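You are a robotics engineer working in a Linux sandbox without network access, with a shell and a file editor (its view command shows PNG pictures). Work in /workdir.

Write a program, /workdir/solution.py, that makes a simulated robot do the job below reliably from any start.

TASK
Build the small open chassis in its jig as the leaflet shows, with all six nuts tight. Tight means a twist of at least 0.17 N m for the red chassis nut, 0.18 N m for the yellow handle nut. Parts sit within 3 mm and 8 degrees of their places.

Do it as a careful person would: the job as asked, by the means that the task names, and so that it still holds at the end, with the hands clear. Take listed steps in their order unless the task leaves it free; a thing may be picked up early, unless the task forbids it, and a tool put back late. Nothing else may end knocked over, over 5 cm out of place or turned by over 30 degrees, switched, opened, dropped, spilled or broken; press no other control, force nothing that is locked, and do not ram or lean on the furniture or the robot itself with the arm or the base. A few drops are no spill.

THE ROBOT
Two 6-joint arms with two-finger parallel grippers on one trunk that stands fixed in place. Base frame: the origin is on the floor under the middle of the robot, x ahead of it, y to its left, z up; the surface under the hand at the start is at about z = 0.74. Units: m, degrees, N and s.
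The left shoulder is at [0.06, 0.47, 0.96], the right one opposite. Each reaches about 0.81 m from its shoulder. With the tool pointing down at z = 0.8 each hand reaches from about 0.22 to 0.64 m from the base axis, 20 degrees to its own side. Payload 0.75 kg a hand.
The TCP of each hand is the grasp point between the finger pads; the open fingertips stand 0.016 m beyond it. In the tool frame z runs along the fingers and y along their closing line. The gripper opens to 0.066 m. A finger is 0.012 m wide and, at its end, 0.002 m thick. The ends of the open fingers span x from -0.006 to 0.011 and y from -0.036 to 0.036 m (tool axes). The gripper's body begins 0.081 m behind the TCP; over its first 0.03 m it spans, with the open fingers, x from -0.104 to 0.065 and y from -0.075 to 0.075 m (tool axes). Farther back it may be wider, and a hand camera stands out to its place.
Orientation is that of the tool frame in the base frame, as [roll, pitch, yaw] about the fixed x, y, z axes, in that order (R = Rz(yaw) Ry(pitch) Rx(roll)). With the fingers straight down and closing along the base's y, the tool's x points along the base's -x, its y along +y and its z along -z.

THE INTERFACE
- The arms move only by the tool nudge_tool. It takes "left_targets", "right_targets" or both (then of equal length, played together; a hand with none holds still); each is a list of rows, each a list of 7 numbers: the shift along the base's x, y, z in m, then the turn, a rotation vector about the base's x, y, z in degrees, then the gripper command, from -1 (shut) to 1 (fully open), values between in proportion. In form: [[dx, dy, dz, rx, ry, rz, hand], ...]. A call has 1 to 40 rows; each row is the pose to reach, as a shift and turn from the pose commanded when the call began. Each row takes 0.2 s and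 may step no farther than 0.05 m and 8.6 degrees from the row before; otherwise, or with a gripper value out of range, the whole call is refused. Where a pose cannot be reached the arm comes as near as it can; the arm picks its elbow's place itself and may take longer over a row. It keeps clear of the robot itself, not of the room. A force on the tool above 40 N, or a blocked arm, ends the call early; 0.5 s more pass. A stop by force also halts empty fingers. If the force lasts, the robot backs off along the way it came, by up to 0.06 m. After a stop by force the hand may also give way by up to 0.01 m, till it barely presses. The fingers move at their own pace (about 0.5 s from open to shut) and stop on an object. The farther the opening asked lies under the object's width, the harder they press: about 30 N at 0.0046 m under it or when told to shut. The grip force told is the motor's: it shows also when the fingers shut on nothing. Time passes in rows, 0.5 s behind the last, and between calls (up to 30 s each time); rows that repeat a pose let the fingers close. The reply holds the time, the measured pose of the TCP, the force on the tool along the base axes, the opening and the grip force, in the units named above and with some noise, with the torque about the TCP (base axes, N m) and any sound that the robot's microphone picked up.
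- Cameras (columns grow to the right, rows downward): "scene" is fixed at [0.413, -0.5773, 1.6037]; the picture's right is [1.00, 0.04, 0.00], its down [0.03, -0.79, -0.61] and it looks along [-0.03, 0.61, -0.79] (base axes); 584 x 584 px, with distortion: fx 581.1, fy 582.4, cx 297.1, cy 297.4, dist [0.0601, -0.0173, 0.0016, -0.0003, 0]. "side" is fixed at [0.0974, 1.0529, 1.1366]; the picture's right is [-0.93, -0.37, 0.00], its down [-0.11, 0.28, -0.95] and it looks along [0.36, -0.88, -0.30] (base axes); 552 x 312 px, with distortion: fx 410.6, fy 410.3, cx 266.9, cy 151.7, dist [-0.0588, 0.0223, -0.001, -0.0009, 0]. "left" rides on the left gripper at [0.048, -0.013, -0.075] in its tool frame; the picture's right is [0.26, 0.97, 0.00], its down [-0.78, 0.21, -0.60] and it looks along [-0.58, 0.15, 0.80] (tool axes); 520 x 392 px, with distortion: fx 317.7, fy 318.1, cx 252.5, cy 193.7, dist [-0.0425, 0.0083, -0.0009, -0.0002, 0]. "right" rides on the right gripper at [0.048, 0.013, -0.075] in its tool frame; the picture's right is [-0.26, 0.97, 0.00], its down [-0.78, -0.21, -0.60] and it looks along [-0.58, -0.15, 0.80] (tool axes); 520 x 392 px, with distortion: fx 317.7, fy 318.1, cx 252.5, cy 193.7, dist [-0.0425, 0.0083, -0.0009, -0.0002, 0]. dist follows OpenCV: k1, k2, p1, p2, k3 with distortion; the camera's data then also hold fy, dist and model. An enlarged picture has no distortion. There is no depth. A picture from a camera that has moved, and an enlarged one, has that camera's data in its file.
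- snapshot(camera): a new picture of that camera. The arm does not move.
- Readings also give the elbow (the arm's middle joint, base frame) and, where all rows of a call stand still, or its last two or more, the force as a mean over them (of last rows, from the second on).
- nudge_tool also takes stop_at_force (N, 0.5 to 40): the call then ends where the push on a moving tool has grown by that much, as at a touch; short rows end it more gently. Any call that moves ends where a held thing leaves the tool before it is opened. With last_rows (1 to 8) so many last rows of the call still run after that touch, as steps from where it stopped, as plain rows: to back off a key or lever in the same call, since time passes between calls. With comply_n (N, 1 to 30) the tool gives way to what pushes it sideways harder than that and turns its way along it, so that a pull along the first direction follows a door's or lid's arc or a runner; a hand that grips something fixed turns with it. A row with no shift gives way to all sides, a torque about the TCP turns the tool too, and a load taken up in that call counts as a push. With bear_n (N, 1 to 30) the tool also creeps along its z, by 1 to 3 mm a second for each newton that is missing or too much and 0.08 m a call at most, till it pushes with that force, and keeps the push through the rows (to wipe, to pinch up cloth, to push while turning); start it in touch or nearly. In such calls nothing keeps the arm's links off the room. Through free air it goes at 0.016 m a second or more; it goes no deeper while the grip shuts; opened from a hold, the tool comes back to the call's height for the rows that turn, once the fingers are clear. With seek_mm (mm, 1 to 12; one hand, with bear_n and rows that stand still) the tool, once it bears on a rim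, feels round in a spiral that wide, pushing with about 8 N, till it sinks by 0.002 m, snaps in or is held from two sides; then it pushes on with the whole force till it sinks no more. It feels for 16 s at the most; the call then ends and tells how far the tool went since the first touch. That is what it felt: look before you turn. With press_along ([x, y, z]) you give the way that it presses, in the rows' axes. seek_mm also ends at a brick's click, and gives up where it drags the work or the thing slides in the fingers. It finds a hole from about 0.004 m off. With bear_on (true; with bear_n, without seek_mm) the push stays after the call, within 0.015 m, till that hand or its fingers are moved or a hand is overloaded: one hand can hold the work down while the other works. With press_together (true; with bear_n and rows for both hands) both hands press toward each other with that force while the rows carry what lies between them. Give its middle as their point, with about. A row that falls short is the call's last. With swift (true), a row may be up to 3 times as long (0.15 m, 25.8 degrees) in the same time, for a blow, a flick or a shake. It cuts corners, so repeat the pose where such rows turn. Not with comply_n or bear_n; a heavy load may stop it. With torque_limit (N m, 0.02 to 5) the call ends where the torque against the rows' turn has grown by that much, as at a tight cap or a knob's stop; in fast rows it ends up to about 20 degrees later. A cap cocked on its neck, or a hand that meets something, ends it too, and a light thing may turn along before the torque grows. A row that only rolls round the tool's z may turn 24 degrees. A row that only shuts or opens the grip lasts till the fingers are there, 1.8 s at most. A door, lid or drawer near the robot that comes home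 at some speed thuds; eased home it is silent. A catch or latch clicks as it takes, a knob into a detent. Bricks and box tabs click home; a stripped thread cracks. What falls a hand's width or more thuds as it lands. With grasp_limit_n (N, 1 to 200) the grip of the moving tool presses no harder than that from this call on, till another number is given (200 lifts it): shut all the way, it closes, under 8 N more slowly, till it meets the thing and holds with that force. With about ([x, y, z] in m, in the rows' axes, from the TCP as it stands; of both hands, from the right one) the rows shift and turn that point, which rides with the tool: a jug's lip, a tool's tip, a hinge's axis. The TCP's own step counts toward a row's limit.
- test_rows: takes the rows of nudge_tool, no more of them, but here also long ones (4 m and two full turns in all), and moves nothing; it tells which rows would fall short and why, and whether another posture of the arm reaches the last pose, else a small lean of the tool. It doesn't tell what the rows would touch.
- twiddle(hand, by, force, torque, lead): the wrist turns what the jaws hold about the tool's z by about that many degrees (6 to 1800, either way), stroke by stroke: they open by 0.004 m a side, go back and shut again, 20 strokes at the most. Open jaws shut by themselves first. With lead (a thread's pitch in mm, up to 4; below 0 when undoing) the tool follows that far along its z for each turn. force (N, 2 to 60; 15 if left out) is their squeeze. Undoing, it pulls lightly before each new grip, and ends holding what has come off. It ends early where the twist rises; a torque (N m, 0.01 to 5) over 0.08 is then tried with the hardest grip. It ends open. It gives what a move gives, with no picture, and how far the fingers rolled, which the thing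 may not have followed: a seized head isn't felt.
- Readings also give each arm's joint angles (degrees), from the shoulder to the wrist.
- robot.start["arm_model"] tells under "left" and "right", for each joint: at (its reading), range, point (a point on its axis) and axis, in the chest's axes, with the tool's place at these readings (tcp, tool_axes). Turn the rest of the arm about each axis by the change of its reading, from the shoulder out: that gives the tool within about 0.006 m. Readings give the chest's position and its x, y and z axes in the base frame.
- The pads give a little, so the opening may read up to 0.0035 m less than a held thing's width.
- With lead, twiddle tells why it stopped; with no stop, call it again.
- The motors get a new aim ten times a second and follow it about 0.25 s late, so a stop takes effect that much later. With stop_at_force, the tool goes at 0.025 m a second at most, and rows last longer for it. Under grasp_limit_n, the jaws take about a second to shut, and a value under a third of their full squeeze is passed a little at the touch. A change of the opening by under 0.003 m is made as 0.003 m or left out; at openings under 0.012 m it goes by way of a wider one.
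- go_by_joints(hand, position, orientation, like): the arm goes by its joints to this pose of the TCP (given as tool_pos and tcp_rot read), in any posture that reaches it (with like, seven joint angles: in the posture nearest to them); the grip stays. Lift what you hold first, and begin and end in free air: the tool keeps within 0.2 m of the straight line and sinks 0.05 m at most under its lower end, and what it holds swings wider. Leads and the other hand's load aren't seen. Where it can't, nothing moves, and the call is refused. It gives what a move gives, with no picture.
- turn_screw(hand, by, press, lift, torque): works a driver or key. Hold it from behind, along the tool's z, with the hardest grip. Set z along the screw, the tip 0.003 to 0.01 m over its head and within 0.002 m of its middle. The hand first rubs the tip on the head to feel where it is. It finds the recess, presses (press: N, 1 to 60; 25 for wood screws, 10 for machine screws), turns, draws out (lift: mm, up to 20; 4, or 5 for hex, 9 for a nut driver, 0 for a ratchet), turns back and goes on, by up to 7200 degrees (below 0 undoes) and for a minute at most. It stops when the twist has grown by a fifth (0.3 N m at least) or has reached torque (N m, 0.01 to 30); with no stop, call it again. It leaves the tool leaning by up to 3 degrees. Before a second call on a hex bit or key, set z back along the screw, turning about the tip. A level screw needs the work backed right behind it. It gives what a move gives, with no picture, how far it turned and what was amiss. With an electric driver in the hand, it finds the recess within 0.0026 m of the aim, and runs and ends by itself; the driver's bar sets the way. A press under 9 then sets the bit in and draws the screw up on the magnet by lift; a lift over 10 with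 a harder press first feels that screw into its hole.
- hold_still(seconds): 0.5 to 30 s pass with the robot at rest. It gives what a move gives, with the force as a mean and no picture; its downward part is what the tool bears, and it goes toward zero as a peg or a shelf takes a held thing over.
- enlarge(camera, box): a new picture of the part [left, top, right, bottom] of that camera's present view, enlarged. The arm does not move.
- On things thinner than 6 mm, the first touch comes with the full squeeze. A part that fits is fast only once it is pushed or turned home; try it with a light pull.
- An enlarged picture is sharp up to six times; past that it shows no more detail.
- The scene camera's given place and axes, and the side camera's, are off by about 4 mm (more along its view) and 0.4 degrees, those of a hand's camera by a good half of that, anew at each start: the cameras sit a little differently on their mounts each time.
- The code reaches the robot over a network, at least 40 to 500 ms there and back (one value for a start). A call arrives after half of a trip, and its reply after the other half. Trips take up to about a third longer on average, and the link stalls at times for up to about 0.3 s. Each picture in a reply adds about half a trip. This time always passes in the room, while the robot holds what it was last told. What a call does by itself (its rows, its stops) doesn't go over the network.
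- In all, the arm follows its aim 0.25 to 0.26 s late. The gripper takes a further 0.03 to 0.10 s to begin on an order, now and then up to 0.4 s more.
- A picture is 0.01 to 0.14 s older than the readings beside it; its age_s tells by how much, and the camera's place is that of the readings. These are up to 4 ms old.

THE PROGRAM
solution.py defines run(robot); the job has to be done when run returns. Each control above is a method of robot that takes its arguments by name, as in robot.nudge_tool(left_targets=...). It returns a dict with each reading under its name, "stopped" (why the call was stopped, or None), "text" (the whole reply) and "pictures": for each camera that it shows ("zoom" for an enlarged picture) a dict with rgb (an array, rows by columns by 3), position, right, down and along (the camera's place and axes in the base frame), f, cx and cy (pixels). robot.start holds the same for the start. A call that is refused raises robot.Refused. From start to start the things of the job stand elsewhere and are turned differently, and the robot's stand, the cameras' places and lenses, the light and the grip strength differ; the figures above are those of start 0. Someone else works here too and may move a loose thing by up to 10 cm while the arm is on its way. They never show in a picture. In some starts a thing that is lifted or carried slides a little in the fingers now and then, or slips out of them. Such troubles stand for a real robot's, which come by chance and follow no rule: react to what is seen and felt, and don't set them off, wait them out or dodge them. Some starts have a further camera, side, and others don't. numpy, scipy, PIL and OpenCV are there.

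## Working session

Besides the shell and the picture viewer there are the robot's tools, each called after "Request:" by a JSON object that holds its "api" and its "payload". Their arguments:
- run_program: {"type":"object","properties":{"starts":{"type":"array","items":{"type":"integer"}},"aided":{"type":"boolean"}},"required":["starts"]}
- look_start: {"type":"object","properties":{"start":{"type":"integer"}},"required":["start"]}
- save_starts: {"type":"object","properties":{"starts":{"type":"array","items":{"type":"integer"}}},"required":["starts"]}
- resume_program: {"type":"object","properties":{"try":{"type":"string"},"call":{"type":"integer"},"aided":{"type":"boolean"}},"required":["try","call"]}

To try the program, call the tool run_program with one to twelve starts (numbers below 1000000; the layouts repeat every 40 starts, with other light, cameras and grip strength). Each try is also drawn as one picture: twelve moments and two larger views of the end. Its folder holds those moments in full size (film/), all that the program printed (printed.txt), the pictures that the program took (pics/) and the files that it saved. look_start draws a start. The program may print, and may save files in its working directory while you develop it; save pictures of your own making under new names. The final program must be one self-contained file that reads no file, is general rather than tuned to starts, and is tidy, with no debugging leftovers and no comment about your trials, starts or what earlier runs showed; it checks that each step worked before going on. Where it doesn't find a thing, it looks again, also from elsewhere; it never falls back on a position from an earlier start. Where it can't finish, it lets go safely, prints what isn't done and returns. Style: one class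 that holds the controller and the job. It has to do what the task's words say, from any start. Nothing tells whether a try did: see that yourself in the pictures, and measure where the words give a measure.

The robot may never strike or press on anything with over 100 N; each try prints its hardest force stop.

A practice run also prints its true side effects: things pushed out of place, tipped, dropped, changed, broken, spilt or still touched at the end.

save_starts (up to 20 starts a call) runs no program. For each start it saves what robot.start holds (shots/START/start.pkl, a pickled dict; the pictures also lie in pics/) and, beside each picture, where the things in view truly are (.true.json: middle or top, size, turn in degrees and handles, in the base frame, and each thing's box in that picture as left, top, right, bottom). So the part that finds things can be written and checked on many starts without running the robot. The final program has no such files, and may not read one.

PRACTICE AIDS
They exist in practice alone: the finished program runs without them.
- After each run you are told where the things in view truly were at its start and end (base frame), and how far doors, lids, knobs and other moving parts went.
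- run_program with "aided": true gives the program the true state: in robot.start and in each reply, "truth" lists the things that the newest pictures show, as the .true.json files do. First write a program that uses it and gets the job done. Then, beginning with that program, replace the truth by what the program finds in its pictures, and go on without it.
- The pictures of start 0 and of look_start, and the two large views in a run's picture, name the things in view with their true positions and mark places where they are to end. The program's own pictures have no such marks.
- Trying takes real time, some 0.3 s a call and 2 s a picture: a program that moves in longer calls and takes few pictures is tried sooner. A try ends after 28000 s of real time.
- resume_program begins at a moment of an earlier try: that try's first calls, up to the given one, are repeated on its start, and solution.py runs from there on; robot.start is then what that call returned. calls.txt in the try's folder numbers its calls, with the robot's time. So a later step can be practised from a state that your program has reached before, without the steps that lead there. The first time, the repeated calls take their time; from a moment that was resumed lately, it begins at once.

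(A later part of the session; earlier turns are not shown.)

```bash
        self.move(arm, raised(goal, 4 * MM) @ inverse(arm.grasp), raised(goal, -1.5 * MM) @ inverse(arm.grasp), step=4 * MM)
        part = self.release(arm, goal)
        self.locate(arm, part, 4 * MM)

    def insert(self, arm, nominal):
        """Sets the held part over its pegs or pocket, sees that it has entered, and lowers it onto its seat."""
        part, kind = arm.held, KINDS[arm.held.kind]
        self.travel(arm, self.joints_to(arm, raised(nominal, kind.depth + 0.012) @ inverse(arm.grasp)))
        self.measure(arm, part, nominal, arm.carry.tries > 1)
        for attempt in range(5):
            seat = self.enter(arm, nominal)
            if self.height_over(part, seat) < kind.depth - 1.6 * MM:
                break
            self.move(arm, raised(arm.tool, 8 * MM), step=4 * MM)
            self.measure(arm, part, nominal, attempt == 1)
        else:
            raise RuntimeError(f"the {kind.title} does not enter its place")
        self.push_home(arm, seat)
        self.release(arm, raised(seat, NUT_RUN - 2 * MM) if kind.nut else seat)
        self.measure(arm, part, seat)
        part.place, part.tight = self.place_of(part), False
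        if part.place is None:
            raise RuntimeError(f"the {kind.title} has not stayed in its place")
        part.pose = pose([*part.pose[:2, 3], (part.pose if kind.nut else seat)[2, 3]], rot_z(yaw_of(part.pose)))

    def enter(self, arm, nominal):
        """Lines the held part up just over its pegs and dips it; returns its seat."""
        part, kind = arm.held, KINDS[arm.held.kind]
        for count in range(4):
            seat, before = self.seat_for(part.kind, nominal), part.pose
            self.settle(arm, arm.grasp, raised(seat, kind.depth), kind.lever, 0.35 * MM)
            if count and norm(difference(part.pose, before) * [1, 1, 1, 0.1, 0.1, 0.1]) < 3 * MM:
                break
            self.measure(arm, part, nominal)
        self.dip(arm, arm.grasp, seat[2, 3] + kind.depth - 3 * MM)
        self.measure(arm, part, nominal)
        return self.seat_for(part.kind, nominal)

    def push_home(self, arm, seat):
        """Slides the held part down its pegs; where it catches, it is wriggled. A nut goes only as far as the thread."""
        part, kind = arm.held, KINDS[arm.held.kind]
        end = raised(seat, NUT_RUN - 1.5 * MM) if kind.nut else seat
        for attempt in range(4):
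            height = self.height_over(part, end)
            if height > 1.2 * MM:
                wriggle = [pose([x * MM, y * MM, height - 2 * MM], rot_z(yaw * MM / (kind.lever + 0.01)))
                           for x, y, yaw in attempt * np.array([[1, 1, 1], [-1, 1, -1], [-1, -1, 1], [1, -1, -1]])]
                steps = [*(wriggle if attempt else []), pose([0, 0, -1.5 * MM])]
                self.move(arm, *(end @ step @ inverse(arm.grasp) for step in steps), step=2 * MM if attempt else 6 * MM)
                self.measure(arm, part, seat)
            if self.height_over(part, end) <= 1.2 * MM:
                return
        raise RuntimeError(f"the {kind.title} does not go down onto its seat")

    def release(self, arm, where):
        """Lets go of the held part, which is to stay where it is said to be, and lifts the hand off it."""
        part, arm.held = arm.held, None
        part.pose, self.focus = where, where[:3, 3]
        self.set_gap(arm, arm.carry.width + 2 * RELEASE_PLAY, rows=3)
        self.rise(arm, 0.04)
        return part

EOF
cat > src/f5_nuts.py <<'EOF'
    # ------------------------------------------------------------ turning nuts

    @staticmethod
    def stroke_tools(centre, lean, yaws):
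        """Tool poses round a nut whose underside is at the centre."""
        tip = centre + EZ * (NUT_TIP + 3 * MM * abs(np.sin(lean)))
        return np.array([pose(tip - turn @ FINGERTIP, turn) for turn in (tool_turn(yaw, lean) for yaw in yaws)])

    def best_strokes(self, nut):
        """The hand, the lean and the clockwise run of yaws that give the longest stroke on a nut."""
        seat, scene = (self.jig.pose @ nut.place)[:3, 3], self.scene(nut)
        width, step = KINDS[nut.kind].holds[0].width, 7.5 * DEG
        yaws, best = -step * np.arange(96), Record(worth=0.5)
        for arm, lean in itertools.product(self.arms.values(), np.array([0, *range(10, 56, 5)]) * DEG):
            tools = self.stroke_tools(seat, lean, yaws)
            q = self.rough_joints(arm, tools)
            free = [leeway(q[k]) > 3 * DEG and q[k, 2] > 27 * DEG
                    and clearance(self.hand_bodies(arm, tools[k], width + 10 * MM), scene) > 3 * MM for k in range(48)] * 2
            first = 0
            for k in range(96):
                if not free[k] or np.abs(q[k] - q[k - 1]).max() > 3 * step:
                    first = k + (not free[k])
                worth = min(k - first, 48 if lean == 0 else 16) - lean / (25 * DEG)
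                if worth > best.worth:
                    best = Record(worth=worth, arm=arm, lean=lean, yaws=yaws[first:k + 1], width=width, gap=width + 10 * MM)
        if best.worth == 0.5:
            raise RuntimeError(f"no hand can turn the {KINDS[nut.kind].title}")
        return best

    def stroke(self, strokes, centre, yaws, grip):
        """Grips the nut, turns it through the yaws, and goes back with open fingers. Tells what was felt at the end."""
        arm, swift = strokes.arm, strokes.lean == 0
        path = [self.joints_to(arm, tool) for tool in self.stroke_tools(centre, strokes.lean, yaws)]
        path = path[::3] if swift and len(path) > 12 else path
        self.follow(arm, path + path[-1:], 0, swift=swift, grasp_limit_n=grip)
        felt = Record(gap=arm.gap, lag=(arm.aim - arm.q)[5])
        self.follow(arm, path[::-1], strokes.gap, swift=swift)
        return felt

    def tighten(self, nut):
        """Runs a nut down its thread, watching its height, and then turns it on till it resists a firm grip."""
        strokes, seat = self.best_strokes(nut), self.jig.pose @ nut.place
        arm, span, self.focus = strokes.arm, strokes.yaws[0] - strokes.yaws[-1], seat[:3, 3]
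        self.park(self.other(arm))
        self.travel(arm, self.joints_to(arm, raised(self.stroke_tools(nut.pose[:3, 3], strokes.lean, strokes.yaws)[0], 0.025)), strokes.gap)
        self.measure(arm, nut, seat)
        self.move(arm, self.stroke_tools(nut.pose[:3, 3], strokes.lean, strokes.yaws)[0], step=8 * MM)
        for _ in range(16):
            self.measure(arm, nut, seat)
            left = nut.pose[2, 3] - seat[2, 3]
            count = int(min(left - 0.35 * MM, 2 * MM) / PITCH * 2 * np.pi / span)
            if count < 1:
                break
            for k in range(count):
                self.stroke(strokes, nut.pose[:3, 3] - EZ * (1.5 * MM), strokes.yaws, RUNNING_GRIP)
        else:
            raise RuntimeError(f"the {KINDS[nut.kind].title} does not run down")
        centre, resisted = np.r_[nut.pose[:2, 3], seat[2, 3]], 0
        for _ in range(16):
            felt = self.stroke(strokes, centre, strokes.yaws[:9], TIGHTENING_GRIP)
            resisted += felt.lag > 1.5 * DEG
            if resisted == 2:
                break
        self.rise(arm, 0.04)
        self.measure(arm, nut, seat)
        nut.tight = resisted == 2 and abs(nut.pose[2, 3] - seat[2, 3]) < 0.6 * MM
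        if not nut.tight:
            raise RuntimeError(f"the {KINDS[nut.kind].title} has not come tight")

EOF
cat > src/f6_job.py <<'EOF'
    # ------------------------------------------------------------ the leaflet's steps

    def prepare(self):
        """Finds the jig and the leaflet, measures cameras and arms against the jig, and finds the parts."""
        for arm in self.arms.values():
            self.take_aim(arm)
            self.calibrate_mount(arm)
        for k, camera in itertools.product(range(4), self.eyes):
            for arm in self.arms.values():
                arm.parking = self.parkings(arm)[k]
                self.follow(arm, sweep([arm.q, arm.parking]), learn=0.3)
            self.jig = self.find_jig(camera)
            if self.jig.match > MATCHED:
                break
        else:
            raise RuntimeError("the jig is not in sight")
        self.leaflet = new_body("leaflet", self.jig.pose @ pose([0.12, 0, 0]))
        self.calibrate_eyes()
        self.find_leaflet()
        for arm in self.arms.values():
            self.calibrate_arm(arm)
            self.park(arm)
        self.survey()
        self.prepared = True

    def take_stock(self):
        """After a setback: frees and lifts the hands, and looks at what has become of the parts."""
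        focus = self.focus
        for arm in self.arms.values():
            if arm.held and not self.holds(arm):
                focus = arm.tool[:3, 3]
                self.forget(arm.held)
                arm.held = None
        for arm in self.arms.values():
            if not arm.held and arm.grip < -0.99:
                self.set_gap(arm, arm.gap + 2 * OPEN_PLAY, rows=3)
            if self.lowest(arm, arm.q) < CRUISE - 0.01:
                self.rise(arm, CRUISE - self.lowest(arm, arm.q))
        if not any(arm.held for arm in self.arms.values()):
            self.survey(focus)

    def next_step(self):
        """Does what comes next by the leaflet, and tells whether there was anything to do."""
        holders = [arm for arm in self.arms.values() if arm.held]
        slack = [part for part in self.placed() if KINDS[part.kind].nut and not part.tight]
        name = next((name for name in KINDS if self.open_places(name)), None)
        if holders:
            self.deliver(holders[0])
        elif slack:
            self.tighten(slack[0])
        elif name and not self.loose(name):
            raise RuntimeError(f"a {KINDS[name].title} is not to be found")
        elif name:
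            self.carry = self.plan(name)
            self.pick(self.carry)
        return bool(holders or slack or name)

    def build(self):
        """Works through the steps, taking stock after each setback, and ends with free hands."""
        upset, idle, done = False, 0, 0
        while idle < 14:
            try:
                if not self.prepared:
                    self.prepare()
                elif upset:
                    self.take_stock()
                elif not self.next_step():
                    break
                upset = False
            except (RuntimeError, ValueError, self.robot.Refused) as setback:
                self.report(setback)
                upset = True
            progress = sum(1 + part.tight for part in self.placed())
            idle, done = (0, progress) if progress > done else (idle + 1, done)
        self.leave()

    def report(self, setback):
        print(f"Setback: {setback}")

    def leave(self):
        """Puts down what is still held, takes the hands away, and says what is not done."""
        for arm in self.arms.values():
            try:
                if arm.held:
                    arm.carry.tries = 3
                    self.deliver(arm)
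                if self.prepared:
                    self.park(arm)
            except (RuntimeError, ValueError, self.robot.Refused) as setback:
                self.report(setback)
        undone = [f"{len(self.open_places(name))} x {kind.title} not in place" for name, kind in KINDS.items() if self.open_places(name)]
        undone += [f"{KINDS[part.kind].title} not tight" for part in self.placed() if KINDS[part.kind].nut and not part.tight]
        print("Not done: " + "; ".join(undone) if undone else "The chassis is built and its six nuts are tight.")


def run(robot):
    ChassisBuilder(robot).build()
EOF
python3 - <<'EOF'
p='/workdir/src/c_parts.py'; t=open(p).read()
t=t.replace("pose=where, place=None)","pose=where, place=None, tight=False)")
t=t.replace("turns=turns, holds=holds, rests=rests,\n","turns=turns, holds=holds, rests=rests, nut=turns > 4,\n                  lever=max(holes[-1], 15 * (turns == 4)) * MM,\n")
t=t.replace("(30, 90, 180)","(90, 30, 180)").replace("(23, 90, 180)","(90, 23, 180)")
open(p,'w').write(t)
p='/workdir/src/f2b_survey.py'; t=open(p).read()
t=t.replace("""        tops = [(part.pose[2, 3] - TABLE + part.shape.solids_top) for part in self.placed()] + [JIG_TOP * MM]
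        levels = [spots[~over]] + [spots[over] + EZ * top for top in np.unique(np.round(tops, 2)) if toppled]
""","""        tops = [JIG_TOP] + [top for name, top in SHELVES if self.placed(name)]
        levels = [spots[~over]] + [spots[over] + EZ * top * MM for top in tops if toppled]
""")
t=t.replace("wanted[point_depths(spots + EZ * 0.01, world_solids([self.leaflet])) < 0] = 0","wanted[hidden(spots - EZ * MM, self.leaflet.pose[:3, 3] + EZ * 10, world_solids([self.leaflet]))] = 0")
open(p,'w').write(t)
p='/workdir/src/c_parts.py'; t=open(p).read()
t=t.replace("KINDS = {name","""SHELVES = [("foot", LONG_SEAT), ("long", CROSS_SEAT), ("cross", FRAME_TOP), ("carrier", CROSS_SEAT + 9), ("red", FRAME_TOP + 15)]
KINDS = {name""")
open(p,'w').write(t)
p='/workdir/src/d_vision2.py'; t=open(p).read()
t=t.replace("""    wide = Record(eye=view.eye, f=view.f, centre=view.centre + 5000, rgb=np.broadcast_to(0, (10000, 10000)))
    samples = visible_samples(wide, body,""","""    samples = visible_samples(boundless(view), body,""")
t=t.replace("def template_scores(",'''def boundless(view):
    """The same view as if its picture had no border."""
    return Record(eye=view.eye, f=view.f, centre=view.centre + 5000, rgb=np.broadcast_to(0, (10000, 10000)))


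def template_scores(''',1)
t=t.replace("def agreement(views, part, others):","def agreement(views, part, others, doubt=2 * MM):").replace("on_table(1.5 * MM, 1.5 * DEG))], others, 2 * MM)","on_table(doubt, 1.5 * DEG))], others, doubt)")
open(p,'w').write(t)
p='/workdir/src/f1_motion.py'; t=open(p).read()
t=t.replace("self.focus, self.shunned = None, {}","self.prepared, self.focus, self.carry = False, None, None")
open(p,'w').write(t)
EOF
cat > p1.py <<'EOF'
from dev import *
JP=pickle.load(open('jigs.pkl','rb'))
def world(n):
    r=pickle.load(open(f'shots/{n}/start.pkl','rb')); s=ChassisBuilder(Record(start=r))
    s.jig=new_body('jig',JP[n]); s.leaflet=new_body('leaflet',JP[n]@pose([.12,0,0])); T={}
    for f in glob.glob(f'shots/{n}/pics/*.true.json'):
        for t in json.load(open(f))['things']: T[tuple(t['centre'])]=t
    s.parts=true_bodies(T.values()); return s
def desc(c):
    lean=np.arctan2(-c.grasp[2,0]*-1,-c.grasp[2,2])/DEG; x=apply(c.grasp,FINGERTIP)[0]*1e3
    return f'{c.arm.hand[0]}{c.cost:.1f}/l{lean:.0f}/x{x:.0f}'+('s' if c.width<.01 else '')
if __name__=='__main__':
  for n in map(int,sys.argv[1:]):
    s=world(n); out=[]; t0=time.time()
    out.append('park %s'%[round(s.parkings(a)[0][0]/DEG) for a in s.arms.values()])
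    for name,kind in KINDS.items():
        out.append('| '+name)
        for it in range(12):
            if not s.open_places(name): break
            if not s.loose(name):
                for y in np.arange(-.5,0,.02):
                    p=new_body(name,s.jig.pose@pose([-.1,y,0]))
                    if clearance([p],obstacles(s.parts),.03)>.029: break
                s.parts.append(p)
            try: c=s.plan(name)
            except RuntimeError: out.append('NONE'); p=s.loose(name)[0]; p.place=s.open_places(name)[0]; p.pose=s.jig.pose@p.place; continue
            p=c.source.part; p.pose=c.target.where; p.place=c.target.place; out.append(desc(c)+('>' if p.place is None else ''))
            if kind.nut and p.place is not None:
                try: b=s.best_strokes(p); out.append(f'[{b.arm.hand[0]}{b.lean/DEG:.0f}:{(b.yaws[0]-b.yaws[-1])/DEG:.0f}]')
                except RuntimeError: out.append('[NONE]')
    print(n,(JP[n][:2,3]*1e3).round(),round(time.time()-t0),' '.join(out),flush=True)
EOF
export OMP_NUM_THREADS=1 OPENBLAS_NUM_THREADS=1; (python3 p1.py 0 2 4 12 > pics/a.txt 2>&1 & python3 p1.py 13 17 19 7 > pics/b.txt 2>&1; wait); cat pics/a.txt pics/b.txt
```

```text
0 [475. 145.] 31 park [90, -60] | foot l1.3/l-20/x0 l0.5/l0/x0 l0.5/l0/x0 l2.7/l-30/x0s | long l0.2/l-5/x0 l0.1/l0/x0 | cross l0.5/l-10/x-20 l0.5/l-10/x-20 | red l0.7/l-20/x0 [l25:45] r0.7/l-20/x0 [l0:150] r1.3/l-30/x0> l0.1/l0/x0 [l0:240] r0.1/l0/x0> l0.1/l0/x0 [l0:135] | carrier r2.2/l-5/x0> l1.6/l-10/x-20 r2.2/l-5/x-10> l1.6/l-10/x-20 | upright l0.6/l-20/x0 l0.1/l0/x0 | handle l0.7/l-15/x-8 | yellow r2.0/l-30/x0 [l10:120] r0.1/l0/x0> l0.1/l0/x0 [l0:322]
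2 [473.  -3.] 6 park [90, -90] | foot l0.8/l-10/x0 r0.7/l-10/x0 l0.5/l0/x0 r0.5/l0/x0 | long l2.5/l-25/x-30 l0.9/l5/x15 | cross l0.5/l-10/x-20 l0.5/l-10/x-20> r0.5/l-10/x-20 | red r3.5/l-45/x0 [l15:52] r0.4/l-10/x0 [r10:52] r1.5/l-25/x0 [l0:150] r0.1/l0/x0 [r0:150] | carrier r2.6/l-25/x-20 r1.6/l-10/x-20 | upright l0.3/l-10/x0 l4.0/l-50/x0 | handle r1.2/l-25/x-8 | yellow r2.9/l-35/x0 [l0:322] r0.2/l-5/x0 [r0:322]
4 [425.  31.] 7 park [60, -30] | foot r0.7/l-5/x0 l0.5/l0/x0 r0.5/l0/x0 l0.5/l0/x0 | long l3.0/l0/x-75 l0.1/l0/x0 | cross l2.1/l-25/x-20 l0.5/l-10/x-20 | red r0.3/l-10/x0 [r0:240] r3.2/l-45/x0 [l0:240] r0.1/l0/x0 [r0:157] r1.7/l-25/x0 [l0:150] | carrier r1.6/l-10/x-20 r3.3/l-25/x-30 | upright l2.1/l-30/x0 l0.1/l0/x0 | handle r1.0/l-20/x-16 | yellow r0.2/l-5/x0 [r0:322] r3.0/l-35/x0 [l0:322]
12 [528. 105.] 33 park [60, -60] | foot l2.6/l-35/x0s l0.9/l-15/x0 r0.0/l0/x0> l0.6/l-10/x0 r0.0/l0/x0> l0.5/l0/x0 | long l2.0/l-25/x-30 l0.6/l0/x30 | cross l2.0/l-20/x-30 l0.4/l-10/x-20 | red r3.2/l-40/x0 [l50:22] r0.8/l-20/x0 [l10:120] r0.1/l0/x0> l0.3/l-10/x0 [l0:75] r0.1/l0/x0> l0.1/l0/x0 [l0:135] | carrier r2.2/l0/x0> l1.6/l-10/x-20 NONE | upright l2.6/l-40/x0 l0.1/l-5/x0 | handle r0.4/l-10/x-16> l0.7/l-20/x-8 | yellow r2.1/l-30/x0 [l35:105] r0.1/l0/x0> l0.1/l0/x0 [l0:322]
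13 [533.   1.] 15 park [60, 0] | foot r1.9/l-30/x0 l2.0/l-20/x0s l3.1/l-35/x0s l0.6/l0/x0 | long l8.1/l-40/x-90 l1.5/l-15/x-15 | cross l0.5/l-10/x-20> r0.5/l-10/x-20 l0.5/l-10/x-20 | red r1.2/l-25/x0 [r35:30] r0.1/l0/x0> l1.2/l-25/x0 [l35:30] r0.1/l0/x0 [r0:142] r2.4/l-35/x0 [l0:142] | carrier r2.2/l-20/x-20 r2.1/l0/x0> l2.0/l-20/x-20 | upright l0.0/l0/x0> r0.9/l-25/x0 l0.9/l-25/x0 | handle r3.0/l-40/x-16 | yellow r0.5/l-15/x0 [r15:120] r0.1/l0/x0> l0.5/l-15/x0 [l15:120]
17 [513. 154.] 30 park [0, -60] | foot l1.8/l-20/x0s l0.6/l0/x0 l1.0/l0/x0s r2.7/l-35/x0s> l0.5/l0/x0 | long l0.6/l-15/x-15 l0.1/l0/x0 | cross l0.5/l-15/x-10 l0.4/l-10/x-20 | red r4.0/l-50/x0 [l45:37] r1.2/l-25/x0 [l0:150] r0.1/l0/x0> l0.1/l0/x0 [l0:240] r0.1/l0/x0> l0.1/l0/x0 [l0:135] | carrier r2.3/l-10/x-10> l1.6/l-10/x-20 r2.4/l-10/x-10> l1.6/l-10/x-20 | upright l1.2/l-25/x0 l0.0/l0/x0 | handle l1.9/l-30/x-16 | yellow r2.9/l-40/x0 [l20:120] r0.1/l0/x0> l0.1/l0/x0 [l0:322]
19 [525.  64.] 26 park [90, -60] | foot r2.3/l-30/x0s l0.8/l-10/x0 l1.5/l-20/x0s l0.5/l0/x0 | long l3.1/l-35/x-30 l0.2/l-5/x0 | cross l3.9/l-25/x-60 l0.4/l-10/x-20 | red r2.1/l-35/x0 [r40:22] r0.1/l0/x0> l0.5/l-15/x0 [l20:45] r0.3/l-10/x0 [r10:120] r0.1/l0/x0> l0.1/l0/x0 [l0:142] | carrier r4.3/l-40/x-30 NONE | upright l3.9/l-50/x0 l0.2/l-10/x0 | handle r0.1/l0/x0> l1.2/l-25/x-16 | yellow r1.3/l-25/x0 [r40:120] r0.1/l0/x0> l0.2/l-5/x0 [l0:322]
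7 [477. -51.] 4 park [60, 0] | foot l1.5/l-20/x0s r0.6/l-5/x0 l0.5/l0/x0 r0.5/l0/x0 | long r1.7/l-25/x-30 l0.8/l-15/x-15 | cross l0.5/l-10/x-20 l0.5/l-15/x-10> r0.5/l-10/x-20 | red l0.9/l-20/x0 [l40:45] r0.2/l-5/x0 [r0:240] r0.5/l-15/x0 [l0:150] r0.1/l0/x0 [r0:142] | carrier r1.7/l-15/x-20 r1.8/l-10/x-20 | upright l0.9/l-20/x0 l0.0/l0/x0> r0.1/l0/x0 | handle r0.6/l-15/x-8 | yellow r1.9/l-30/x0 [l10:120] r0.1/l0/x0 [r0:322]
```

```bash
cd /workdir && ls && wc -l src/*.py && cat src/a_geom.py src/b_shapes.py src/c_parts.py
```

```text
__pycache__
a1.py
build.py
cal1.py
cal2.py
cal3.py
cal_008_start0.pkl
cal_008_start2.pkl
dev.py
devtools.py
dimfit.py
dimparts.py
dims.py
dimshapes.py
dimviews.pkl
exp1.py
exp2.py
exp3.py
exp4.py
exp5.py
exp6.py
exp7.py
exp8.py
exp9.py
expbase.py
fing.py
jigs.pkl
joined.py
kin0.py
lag1.py
lag2.py
lag3.py
lag4.py
lag5.py
lag6.py
o1.py
p1.py
pics
rect.py
runs
s1.py
s2.py
s3.py
s4.py
s5.py
shots
solution.py
src
src_old1
start0
util.py
v1.py
v2.py
v3.py
    86 src/a_geom.py
   133 src/b_shapes.py
   169 src/c_parts.py
   255 src/d_vision.py
    94 src/d_vision2.py
   186 src/e_arm.py
   208 src/f1_motion.py
   129 src/f2_seeing.py
   143 src/f2b_survey.py
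   157 src/f3_planning.py
   233 src/f4_handling.py
    69 src/f5_nuts.py
    97 src/f6_job.py
  1959 total
"""Builds the small open chassis in its jig with two soft arms that are guided by their cameras."""
import functools
import itertools
from types import SimpleNamespace as Record

import cv2
import numpy as np
from scipy.spatial.transform import Rotation

MM = 1e-3
DEG = np.pi / 180
EX, EY, EZ = np.eye(3)
HANDS = ("left", "right")


# ---------------------------------------------------------------- poses

def rot_x(a):
    c, s = np.cos(a), np.sin(a)
    return np.array([[1, 0, 0], [0, c, -s], [0, s, c]])


def rot_y(a):
    c, s = np.cos(a), np.sin(a)
    return np.array([[c, 0, s], [0, 1, 0], [-s, 0, c]])


def rot_z(a):
    c, s = np.cos(a), np.sin(a)
    return np.array([[c, -s, 0], [s, c, 0], [0, 0, 1]])


def pose(position=(0, 0, 0), rotation=None):
    result = np.eye(4)
    result[:3, 3] = position
    if rotation is not None:
        result[:3, :3] = rotation
    return result


def inverse(a):
    return pose(-a[:3, :3].T @ a[:3, 3], a[:3, :3].T)


def apply(a, points):
    return np.asarray(points) @ a[:3, :3].T + a[:3, 3]


def difference(a, b):
    """Shift and rotation vector, in world axes, that lead from pose b to pose a."""
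    return np.r_[a[:3, 3] - b[:3, 3], Rotation.from_matrix(a[:3, :3] @ b[:3, :3].T).as_rotvec()]


def moved(a, step):
    """Pose a after a shift and a turn about its own origin, both in world axes."""
    return pose(a[:3, 3] + step[:3], cv2.Rodrigues(np.asarray(step[3:], float))[0] @ a[:3, :3])


def raised(a, height):
    return pose(a[:3, 3] + EZ * height, a[:3, :3])


def between(a, b, share):
    return moved(a, difference(b, a) * share)


def yaw_of(a):
    return np.arctan2(a[1, 0], a[0, 0])


def tilt_of(a):
    return np.arccos(np.clip(a[2, 2], -1, 1))


def wrap(angle, period=2 * np.pi):
    return (angle + period / 2) % period - period / 2


def unit(v):
    return v / np.maximum(np.linalg.norm(v, axis=-1, keepdims=True), 1e-12)


def norm(v):
    return np.linalg.norm(v, axis=-1)


# ---------------------------------------------------------------- shapes (drawn in mm)
# A shape has edge samples, which are looked for in pictures, and convex solids, which hide and collide.

ANY, BLACK, RED, YELLOW, BLUE, ORANGE, WOOD, DARKER = range(8)
SIDES = 10


def new_shape():
    return Record(edges=[], solids=[])


def add_edge(shape, a, b, face1, face2, paint=ANY, radius=0.0, weight=1.0, spacing=1.0):
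    """A straight edge between two faces; with a radius, a to b is the axis of its rounding.
    With one normal for both faces it is a mark on a face, darker on the left of a to b."""
    a, b = np.asarray(a, float), np.asarray(b, float)
    count = max(1, int(round(norm(b - a) / spacing)))
    for share in (np.arange(count) + 0.5) / count:
        shape.edges.append(np.r_[a + share * (b - a), unit(b - a), face1, face2, radius, 0, paint, weight])


def add_solid(shape, outline, low, high, frame=np.eye(4)):
    """A convex prism over a counter-clockwise outline."""
    outline = np.asarray(outline, float)
    run = unit(np.roll(outline, -1, 0) - outline)
    normals = np.vstack([np.c_[run[:, 1], -run[:, 0], np.zeros(len(run))], EZ, -EZ])
    offsets = np.r_[(normals[:-2, :2] * outline).sum(1), high, -low]
    normals = normals @ frame[:3, :3].T
    planes = np.c_[normals, (offsets + normals @ frame[:3, 3]) * MM]
    corners = apply(frame, [[*p, z] for p in outline for z in (low, high)]) * MM
    shape.solids.append((planes[np.arange(SIDES) % len(planes)], corners))


def rectangle(x0, x1, y0, y1):
    return np.array([[x0, y0], [x1, y0], [x1, y1], [x0, y1]], float)


def ring(x, y, radius, count, phase=0.0):
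    angles = np.arange(count) * 2 * np.pi / count + phase
    return np.c_[x + radius * np.cos(angles), y + radius * np.sin(angles)]


def add_prism(shape, outline, low, high, paint=ANY, frame=np.eye(4), solid=True, skip=(), rim=(1, 1), uprights=1.0):
    """The edges of a sharp prism; rim weighs its lower and upper outline, skip names sides without edges."""
    outline, turn = np.asarray(outline, float), frame[:3, :3]
    run = unit(np.roll(outline, -1, 0) - outline)
    normals = np.c_[run[:, 1], -run[:, 0], np.zeros(len(run))] @ turn.T
    for i, (p, q) in enumerate(zip(outline, np.roll(outline, -1, 0))):
        for z, up, weight in ((low, -1, rim[0]), (high, 1, rim[1])):
            if weight and i not in skip:
                add_edge(shape, *apply(frame, [[*p, z], [*q, z]]), normals[i], up * turn[:, 2], paint, weight=weight)
        if uprights and i not in skip and (i - 1) % len(outline) not in skip:
            add_edge(shape, *apply(frame, [[*p, low], [*p, high]]), normals[i - 1], normals[i], paint, weight=uprights)
    if solid:
        add_solid(shape, outline, low, high, frame)


def add_mark(shape, outline, z, up=1, weight=1.0, paint=DARKER):
    """The rim of a dark hole in a level face."""
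    outline = outline[::up]
    for p, q in zip(outline, np.roll(outline, -1, 0)):
        add_edge(shape, [*p, z], [*q, z], EZ * up, EZ * up, paint, weight=weight)


def add_hole(shape, x, radius, low, high):
    for z, up in ((low, -1), (high, 1)):
        add_mark(shape, ring(x, 0, radius * 1.0086, 24), z, up, weight=1.5)


def add_flanks(shape, x, radius, low, high, paint=ANY, weight=1.0):
    """The two outlines of an upright cylinder."""
    for z in np.linspace(low + 0.5, high - 0.5, int(high - low)):
        for side in (-1, 1):
            shape.edges.append(np.r_[x, 0, z, EZ, EX, EX, radius, side, paint, weight])
    add_solid(shape, ring(x, 0, radius, 8), low, high)


def add_stud(shape, x, radius, low, high, chamfer):
    add_flanks(shape, x, radius, low, high - chamfer)
    add_prism(shape, ring(x, 0, radius - chamfer, 12), high - chamfer, high, rim=(0, 1), uprights=0, solid=False)


def add_rounded_block(shape, half_x, half_y, low, high, corner, bevel, paint, foot=0.3):
    """A block with rounded upright corners and a rounded upper edge."""
    arcs = []
    for k, (sx, sy) in enumerate(((1, 1), (-1, 1), (-1, -1), (1, -1))):
        centre = np.array([sx * (half_x - corner), sy * (half_y - corner), 0])
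        arcs += [(centre, rot_z((k + t) * 90 * DEG)[:, 0]) for t in np.linspace(0, 1, 4)]
        add_edge(shape, centre + EZ * low, centre + EZ * (high - bevel), arcs[-4][1], arcs[-1][1], paint, corner, 0.7)
    for (c1, n1), (c2, n2) in zip(arcs, arcs[1:] + arcs[:1]):
        inner, top = corner - bevel, EZ * (high - bevel)
        add_edge(shape, c1 + n1 * inner + top, c2 + n2 * inner + top, unit(n1 + n2), EZ, paint, bevel)
        add_edge(shape, c1 + n1 * corner + EZ * low, c2 + n2 * corner + EZ * low, unit(n1 + n2), -EZ, paint, weight=foot)
    cut = 0.6 * corner
    outline = [[half_x, half_y - cut], [half_x - cut, half_y], [cut - half_x, half_y], [-half_x, half_y - cut]]
    add_solid(shape, np.vstack([outline, np.negative(outline)]), low, high - 0.3 * bevel)


def add_wedge(shape, near, far, edges=True):
    """A black taper between two level rectangles, each given as x0, x1, y0, y1, z."""
    a, b = (np.c_[rectangle(*end[:4]), [end[4]] * 4] for end in (near, far))
    sides = unit(np.cross(np.roll(a, -1, 0) - a, b - a))
    sides *= np.sign(((a - (a + b).mean(0) / 2) * sides).sum(1))[:, None]
    up = EZ * np.sign(near[4] - far[4])
    for i in range(4 * edges):
        add_edge(shape, a[i], b[i], sides[i - 1], sides[i], BLACK, spacing=0.5)
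        add_edge(shape, a[i], a[(i + 1) % 4], sides[i], up, BLACK, spacing=0.25)
    planes = np.c_[np.vstack([sides, up, -up]), np.r_[(sides * a).sum(1), up @ a[0], -up @ b[0]] * MM]
    shape.solids.append((planes[np.arange(SIDES) % 6], np.stack([a, b], 1).reshape(-1, 3) * MM))


def edge_cloud(hulls, spacing):
    """Points along the edges of prisms whose corners are listed in pairs, one from each end."""
    points = []
    for hull in hulls:
        for a, b in zip(np.vstack([hull[::2], hull]), np.vstack([hull[1::2], np.roll(hull, 2, 0)])):
            points.append(np.linspace(a, b, int(norm(b - a) / spacing) + 2))
    points = np.vstack(points)
    return points[np.unique((points / MM / 1.5).round(), axis=0, return_index=True)[1]]


def finish(shape, spacing=4 * MM):
    """Packs a drawn shape into arrays in metres."""
    rows = np.array(shape.edges).reshape(-1, 16)
    corners = np.vstack([c for _, c in shape.solids])
    middles = np.array([c.mean(0) for _, c in shape.solids])
    return Record(point=rows[:, :3] * MM, tangent=rows[:, 3:6], face1=rows[:, 6:9], face2=rows[:, 9:12],
                  radius=rows[:, 12] * MM, side=rows[:, 13], paint=rows[:, 14].astype(int), weight=rows[:, 15],
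                  planes=np.array([p for p, _ in shape.solids]), middles=middles,
                  cloud=edge_cloud([c for _, c in shape.solids], spacing),
                  reaches=np.array([norm(c - m).max() for (_, c), m in zip(shape.solids, middles)]),
                  low=corners.min(0), high=corners.max(0))


# ---------------------------------------------------------------- the kit (mm; a part's origin is under its middle)

JIG_TOP, FOOT_TOP, STUD_TOP, RAIL, POST_TOP, UPRIGHT, COLLAR = 7.4, 14.3, 67.0, 20.0, 102.8, 60.0, 4.0


def draw_jig():
    shape = new_shape()
    add_rounded_block(shape, 90, 125, 0, JIG_TOP, 8, 1, WOOD)
    for x, y in itertools.product((-60, 60), (-90, 90)):
        add_prism(shape, rectangle(x - 16.4, x + 16.4, y - 16.4, y + 16.4), JIG_TOP, JIG_TOP + 5, solid=False,
                  rim=(0.5, 0.7), uprights=0.5)
        add_solid(shape, rectangle(x - 16.4, x + 16.4, y - 16.4, y + 16.4), 0, JIG_TOP + 4.4)
    for y in (-114, 114):
        add_mark(shape, ring(0, y, 4.5, 24), JIG_TOP + 0.5, paint=ANY)
    return finish(shape)


def draw_foot():
    shape = new_shape()
    add_rounded_block(shape, 12, 12, 2.8, FOOT_TOP, 2, 1.3, ANY, foot=1.0)
    add_rounded_block(shape, 12, 12, 0, 2.8, 2, 0.01, BLACK)
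    add_stud(shape, 0, 2.97, FOOT_TOP, STUD_TOP, 0.9)
    return finish(shape)


def draw_rail(half):
    shape = new_shape()
    add_prism(shape, rectangle(20 - half, half - 20, -10, 10), 0, RAIL, BLACK, skip=(1, 3), rim=(0.3, 0.7))
    for k in (-1, 1):
        add_prism(shape, rectangle(*sorted((k * (half - 20), k * half)), -10, 10), 0, RAIL, rim=(0.5, 1))
        add_hole(shape, k * (half - 10), 3.3, 0, RAIL)
    return shape


def draw_long_rail():
    shape = draw_rail(100)
    for x in (-35, 35):
        add_stud(shape, x, 2.35, RAIL, 29.7, 0.8)
    return finish(shape)


def draw_cross_rail():
    shape = draw_rail(70)
    add_stud(shape, 0, 2.4, RAIL, POST_TOP, 0.8)
    for k in (-1, 1):
        add_prism(shape, rectangle(*sorted((k * 10.3, k * 13)), -9.4, 9.4), RAIL, 26.5, rim=(0.3, 0.3), uprights=0.3)
    return finish(shape)


def draw_upright():
    shape = new_shape()
    turns = [rot_z(k * 90 * DEG) for k in range(4)]
    quarter = np.array([[10, -9], [10, -3.5], [2.8, -1], [2.8, 1], [10, 3.5], [10, 9]])
    add_prism(shape, np.vstack([quarter @ turn[:2, :2].T for turn in turns]), 0, UPRIGHT, solid=False, rim=(0.3, 1.5),
              uprights=0.3)
    for turn in turns:
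        add_solid(shape, [[1, 2.8], [2.8, 1], [10, 3.5], [10, 9], [9, 10], [3.5, 10]], 0, UPRIGHT, pose(rotation=turn))
    add_solid(shape, rectangle(-4, 4, -4, 4), 0, UPRIGHT)
    bore = np.array([[2.87, -1.43], [2.87, 1.43]])
    add_mark(shape, np.vstack([bore @ turn[:2, :2].T for turn in turns]), UPRIGHT, weight=1.5)
    return finish(shape)


def draw_carrier():
    shape = new_shape()
    add_prism(shape, rectangle(-70, 70, -9, 9), 0, 9, BLUE, rim=(0.7, 1))
    for k in (-1, 1):
        add_hole(shape, k * 60, 3.1, 0, 9)
        add_prism(shape, ring(k * 38, 0, 3.5, 6), 9, 16, rim=(0.5, 0.5), uprights=0.5)
    return finish(shape)


def draw_handle():
    shape = new_shape()
    for k in (-1, 1):
        add_prism(shape, rectangle(*sorted((k * 79, k * 101)), -10, 10), 0, 10, ORANGE, skip=(2 + k,), rim=(0.7, 1))
        add_hole(shape, k * 90, 3.45, 0, 10)
        add_prism(shape, rectangle(*sorted((k * 64, k * 79)), -8, 8), 0, 10, ORANGE, skip=(1, 3), rim=(0.7, 0.7))
        slope = pose([k * 48.3, 0, 17.6], rot_y(k * np.arctan2(25.2, 31.9)))
        add_prism(shape, rectangle(-20.3, 20.3, -8, 8), -5, 5, ORANGE, slope, skip=(1, 3), rim=(0.1, 0.1))
    add_prism(shape, rectangle(-32.4, 32.4, -8, 8), 25.2, 35.2, ORANGE, skip=(1, 3), rim=(0.3, 0.3))
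    return finish(shape)


def draw_nut(radius, height, paint):
    shape = new_shape()
    add_prism(shape, ring(0, 0, radius, 48), COLLAR, height, paint, solid=False, rim=(0.7, 1), uprights=0)
    add_flanks(shape, 0, radius + 0.3, COLLAR, height, paint, 0.5)
    add_flanks(shape, 0, 5, 0, COLLAR, paint, 0.3)
    add_hole(shape, 0, 3.3, 0, height)
    return finish(shape)


def draw_leaflet():
    shape = new_shape()
    add_prism(shape, rectangle(0, 302, -212, 212), -3, 0, frame=pose(rotation=rot_y(-60 * DEG)), rim=(0, 1), uprights=0)
    add_solid(shape, [[2, 0], [190, 0], [153, 260]], -212, 212, pose(rotation=rot_x(90 * DEG)))
    return finish(shape, 8 * MM)


def draw_bench():
    """The table and the wall behind it, round the jig that is screwed to it."""
    shape = new_shape()
    add_solid(shape, rectangle(-232, 312, -1200, 1200), -100, 0)
    add_solid(shape, rectangle(305, 500, -1200, 1200), -100, 1000)
    return finish(shape, 1.0)


SHAPES = dict(leaflet=draw_leaflet(), bench=draw_bench(),
              jig=draw_jig(), foot=draw_foot(), long=draw_long_rail(), cross=draw_cross_rail(), upright=draw_upright(),
              carrier=draw_carrier(), handle=draw_handle(), red=draw_nut(11.6, 15, RED), yellow=draw_nut(14.5, 15.8, YELLOW))


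def new_body(kind, where):
    return Record(kind=kind, shape=SHAPES[kind], pose=where, place=None, tight=False)


def new_hold(width, tip, spots=(0,), yaws=(0,), cost=0.0):
    """A way to hold a part: over a width, with the fingertips at the height tip, at one of the spots along it."""
    return Record(width=width * MM, tip=tip * MM, spots=np.array(spots) * MM, yaws=np.array(yaws) * DEG, cost=cost)


def new_kind(name, title, paint, core, turns, holds, holes, pegs, seat, meet, places, yaw=0, rolls=(90,)):
    """core: the height of a point amid its paint. turns: in how many ways it looks the same. Its holes meet what
    they go over at the height meet and end at seat; its pegs take later parts; its places are in the jig's frame.
    Its rests are the ways it can lie, upright first and then rolled about its length."""
    rests = []
    for roll in (0, *rolls):
        turned = pose(rotation=rot_x(roll * DEG))
        turned[:3, 3] = -apply(turned, EZ * core * MM) * [1, 1, 0] - EZ * apply(turned, SHAPES[name].cloud)[:, 2].min()
        rests.append(Record(pose=turned, turns=1 if roll % 180 else turns))
    return Record(title=title, paint=paint, core=EZ * core * MM, turns=turns, holds=holds, rests=rests, nut=turns > 4,
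                  lever=max(holes[-1], 15 * (turns == 4)) * MM,
                  holes=np.outer(holes, EX) * MM, pegs=np.outer(pegs, EX) * MM, depth=(meet - seat) * MM,
                  places=[pose(np.array([x, y, seat]) * MM, rot_z(yaw * DEG)) for x, y in places])


CORNERS = [(60, 90), (60, -90), (-60, 90), (-60, -90)]
ENDS = [(0, 90), (0, -90)]
FOOT_SEAT = 8.25
LONG_SEAT = FOOT_SEAT + FOOT_TOP
CROSS_SEAT, STUD_TIP, POST_TIP = LONG_SEAT + RAIL, FOOT_SEAT + STUD_TOP, LONG_SEAT + RAIL + POST_TOP
FRAME_TOP = CROSS_SEAT + RAIL
HANDLE_SEAT = FRAME_TOP + UPRIGHT
SHELVES = [("foot", LONG_SEAT), ("long", CROSS_SEAT), ("cross", FRAME_TOP), ("carrier", CROSS_SEAT + 9), ("red", FRAME_TOP + 15)]
KINDS = {name: new_kind(name, *facts) for name, facts in dict(
    foot=("foot", ANY, 7, 4, [new_hold(24, 7.5), new_hold(6, 25, yaws=range(0, 90, 15), cost=1.0)], [0], [0],
          FOOT_SEAT, JIG_TOP + 4, CORNERS),
    long=("long rail", BLACK, 10, 2, [new_hold(20, 6, range(-90, 91, 15))], [-90, 90], [-35, 35],
          LONG_SEAT, STUD_TIP, [(60, 0), (-60, 0)], 90),
    cross=("cross rail", BLACK, 10, 2, [new_hold(20, 6, range(-60, 61, 10))], [-60, 60], [0], CROSS_SEAT, STUD_TIP, ENDS),
    red=("red nut", RED, 9, 24, [new_hold(24, 6)], [0], [], FRAME_TOP, STUD_TIP, CORNERS, 0, (90, 30, 180)),
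    carrier=("board carrier", BLUE, 4.5, 2, [new_hold(18, 2.5, range(-60, 61, 10))], [-60, 60], [],
             CROSS_SEAT, LONG_SEAT + 29.7, [(0, 35), (0, -35)], 0, (90, 130, 180)),
    upright=("upright", ANY, 30, 4, [new_hold(20, 44)], [0], [], FRAME_TOP, POST_TIP, ENDS),
    handle=("handle", ORANGE, 30, 2, [new_hold(16, 24, range(-24, 25, 8))], [-90, 90], [],
            HANDLE_SEAT, POST_TIP, [(0, 0)], 90, (90, 180)),
    yellow=("yellow nut", YELLOW, 9, 24, [new_hold(30, 6)], [0], [], HANDLE_SEAT + 10, POST_TIP, ENDS, 0, (90, 23, 180))).items()}


def like_turns(name):
    """The turns about its upright axis that leave a part looking the same."""
    return np.array([pose(rotation=rot_z(2 * np.pi * k / KINDS[name].turns)) for k in range(KINDS[name].turns)])


def core_of(part):
    return apply(part.pose, KINDS[part.kind].core)
```

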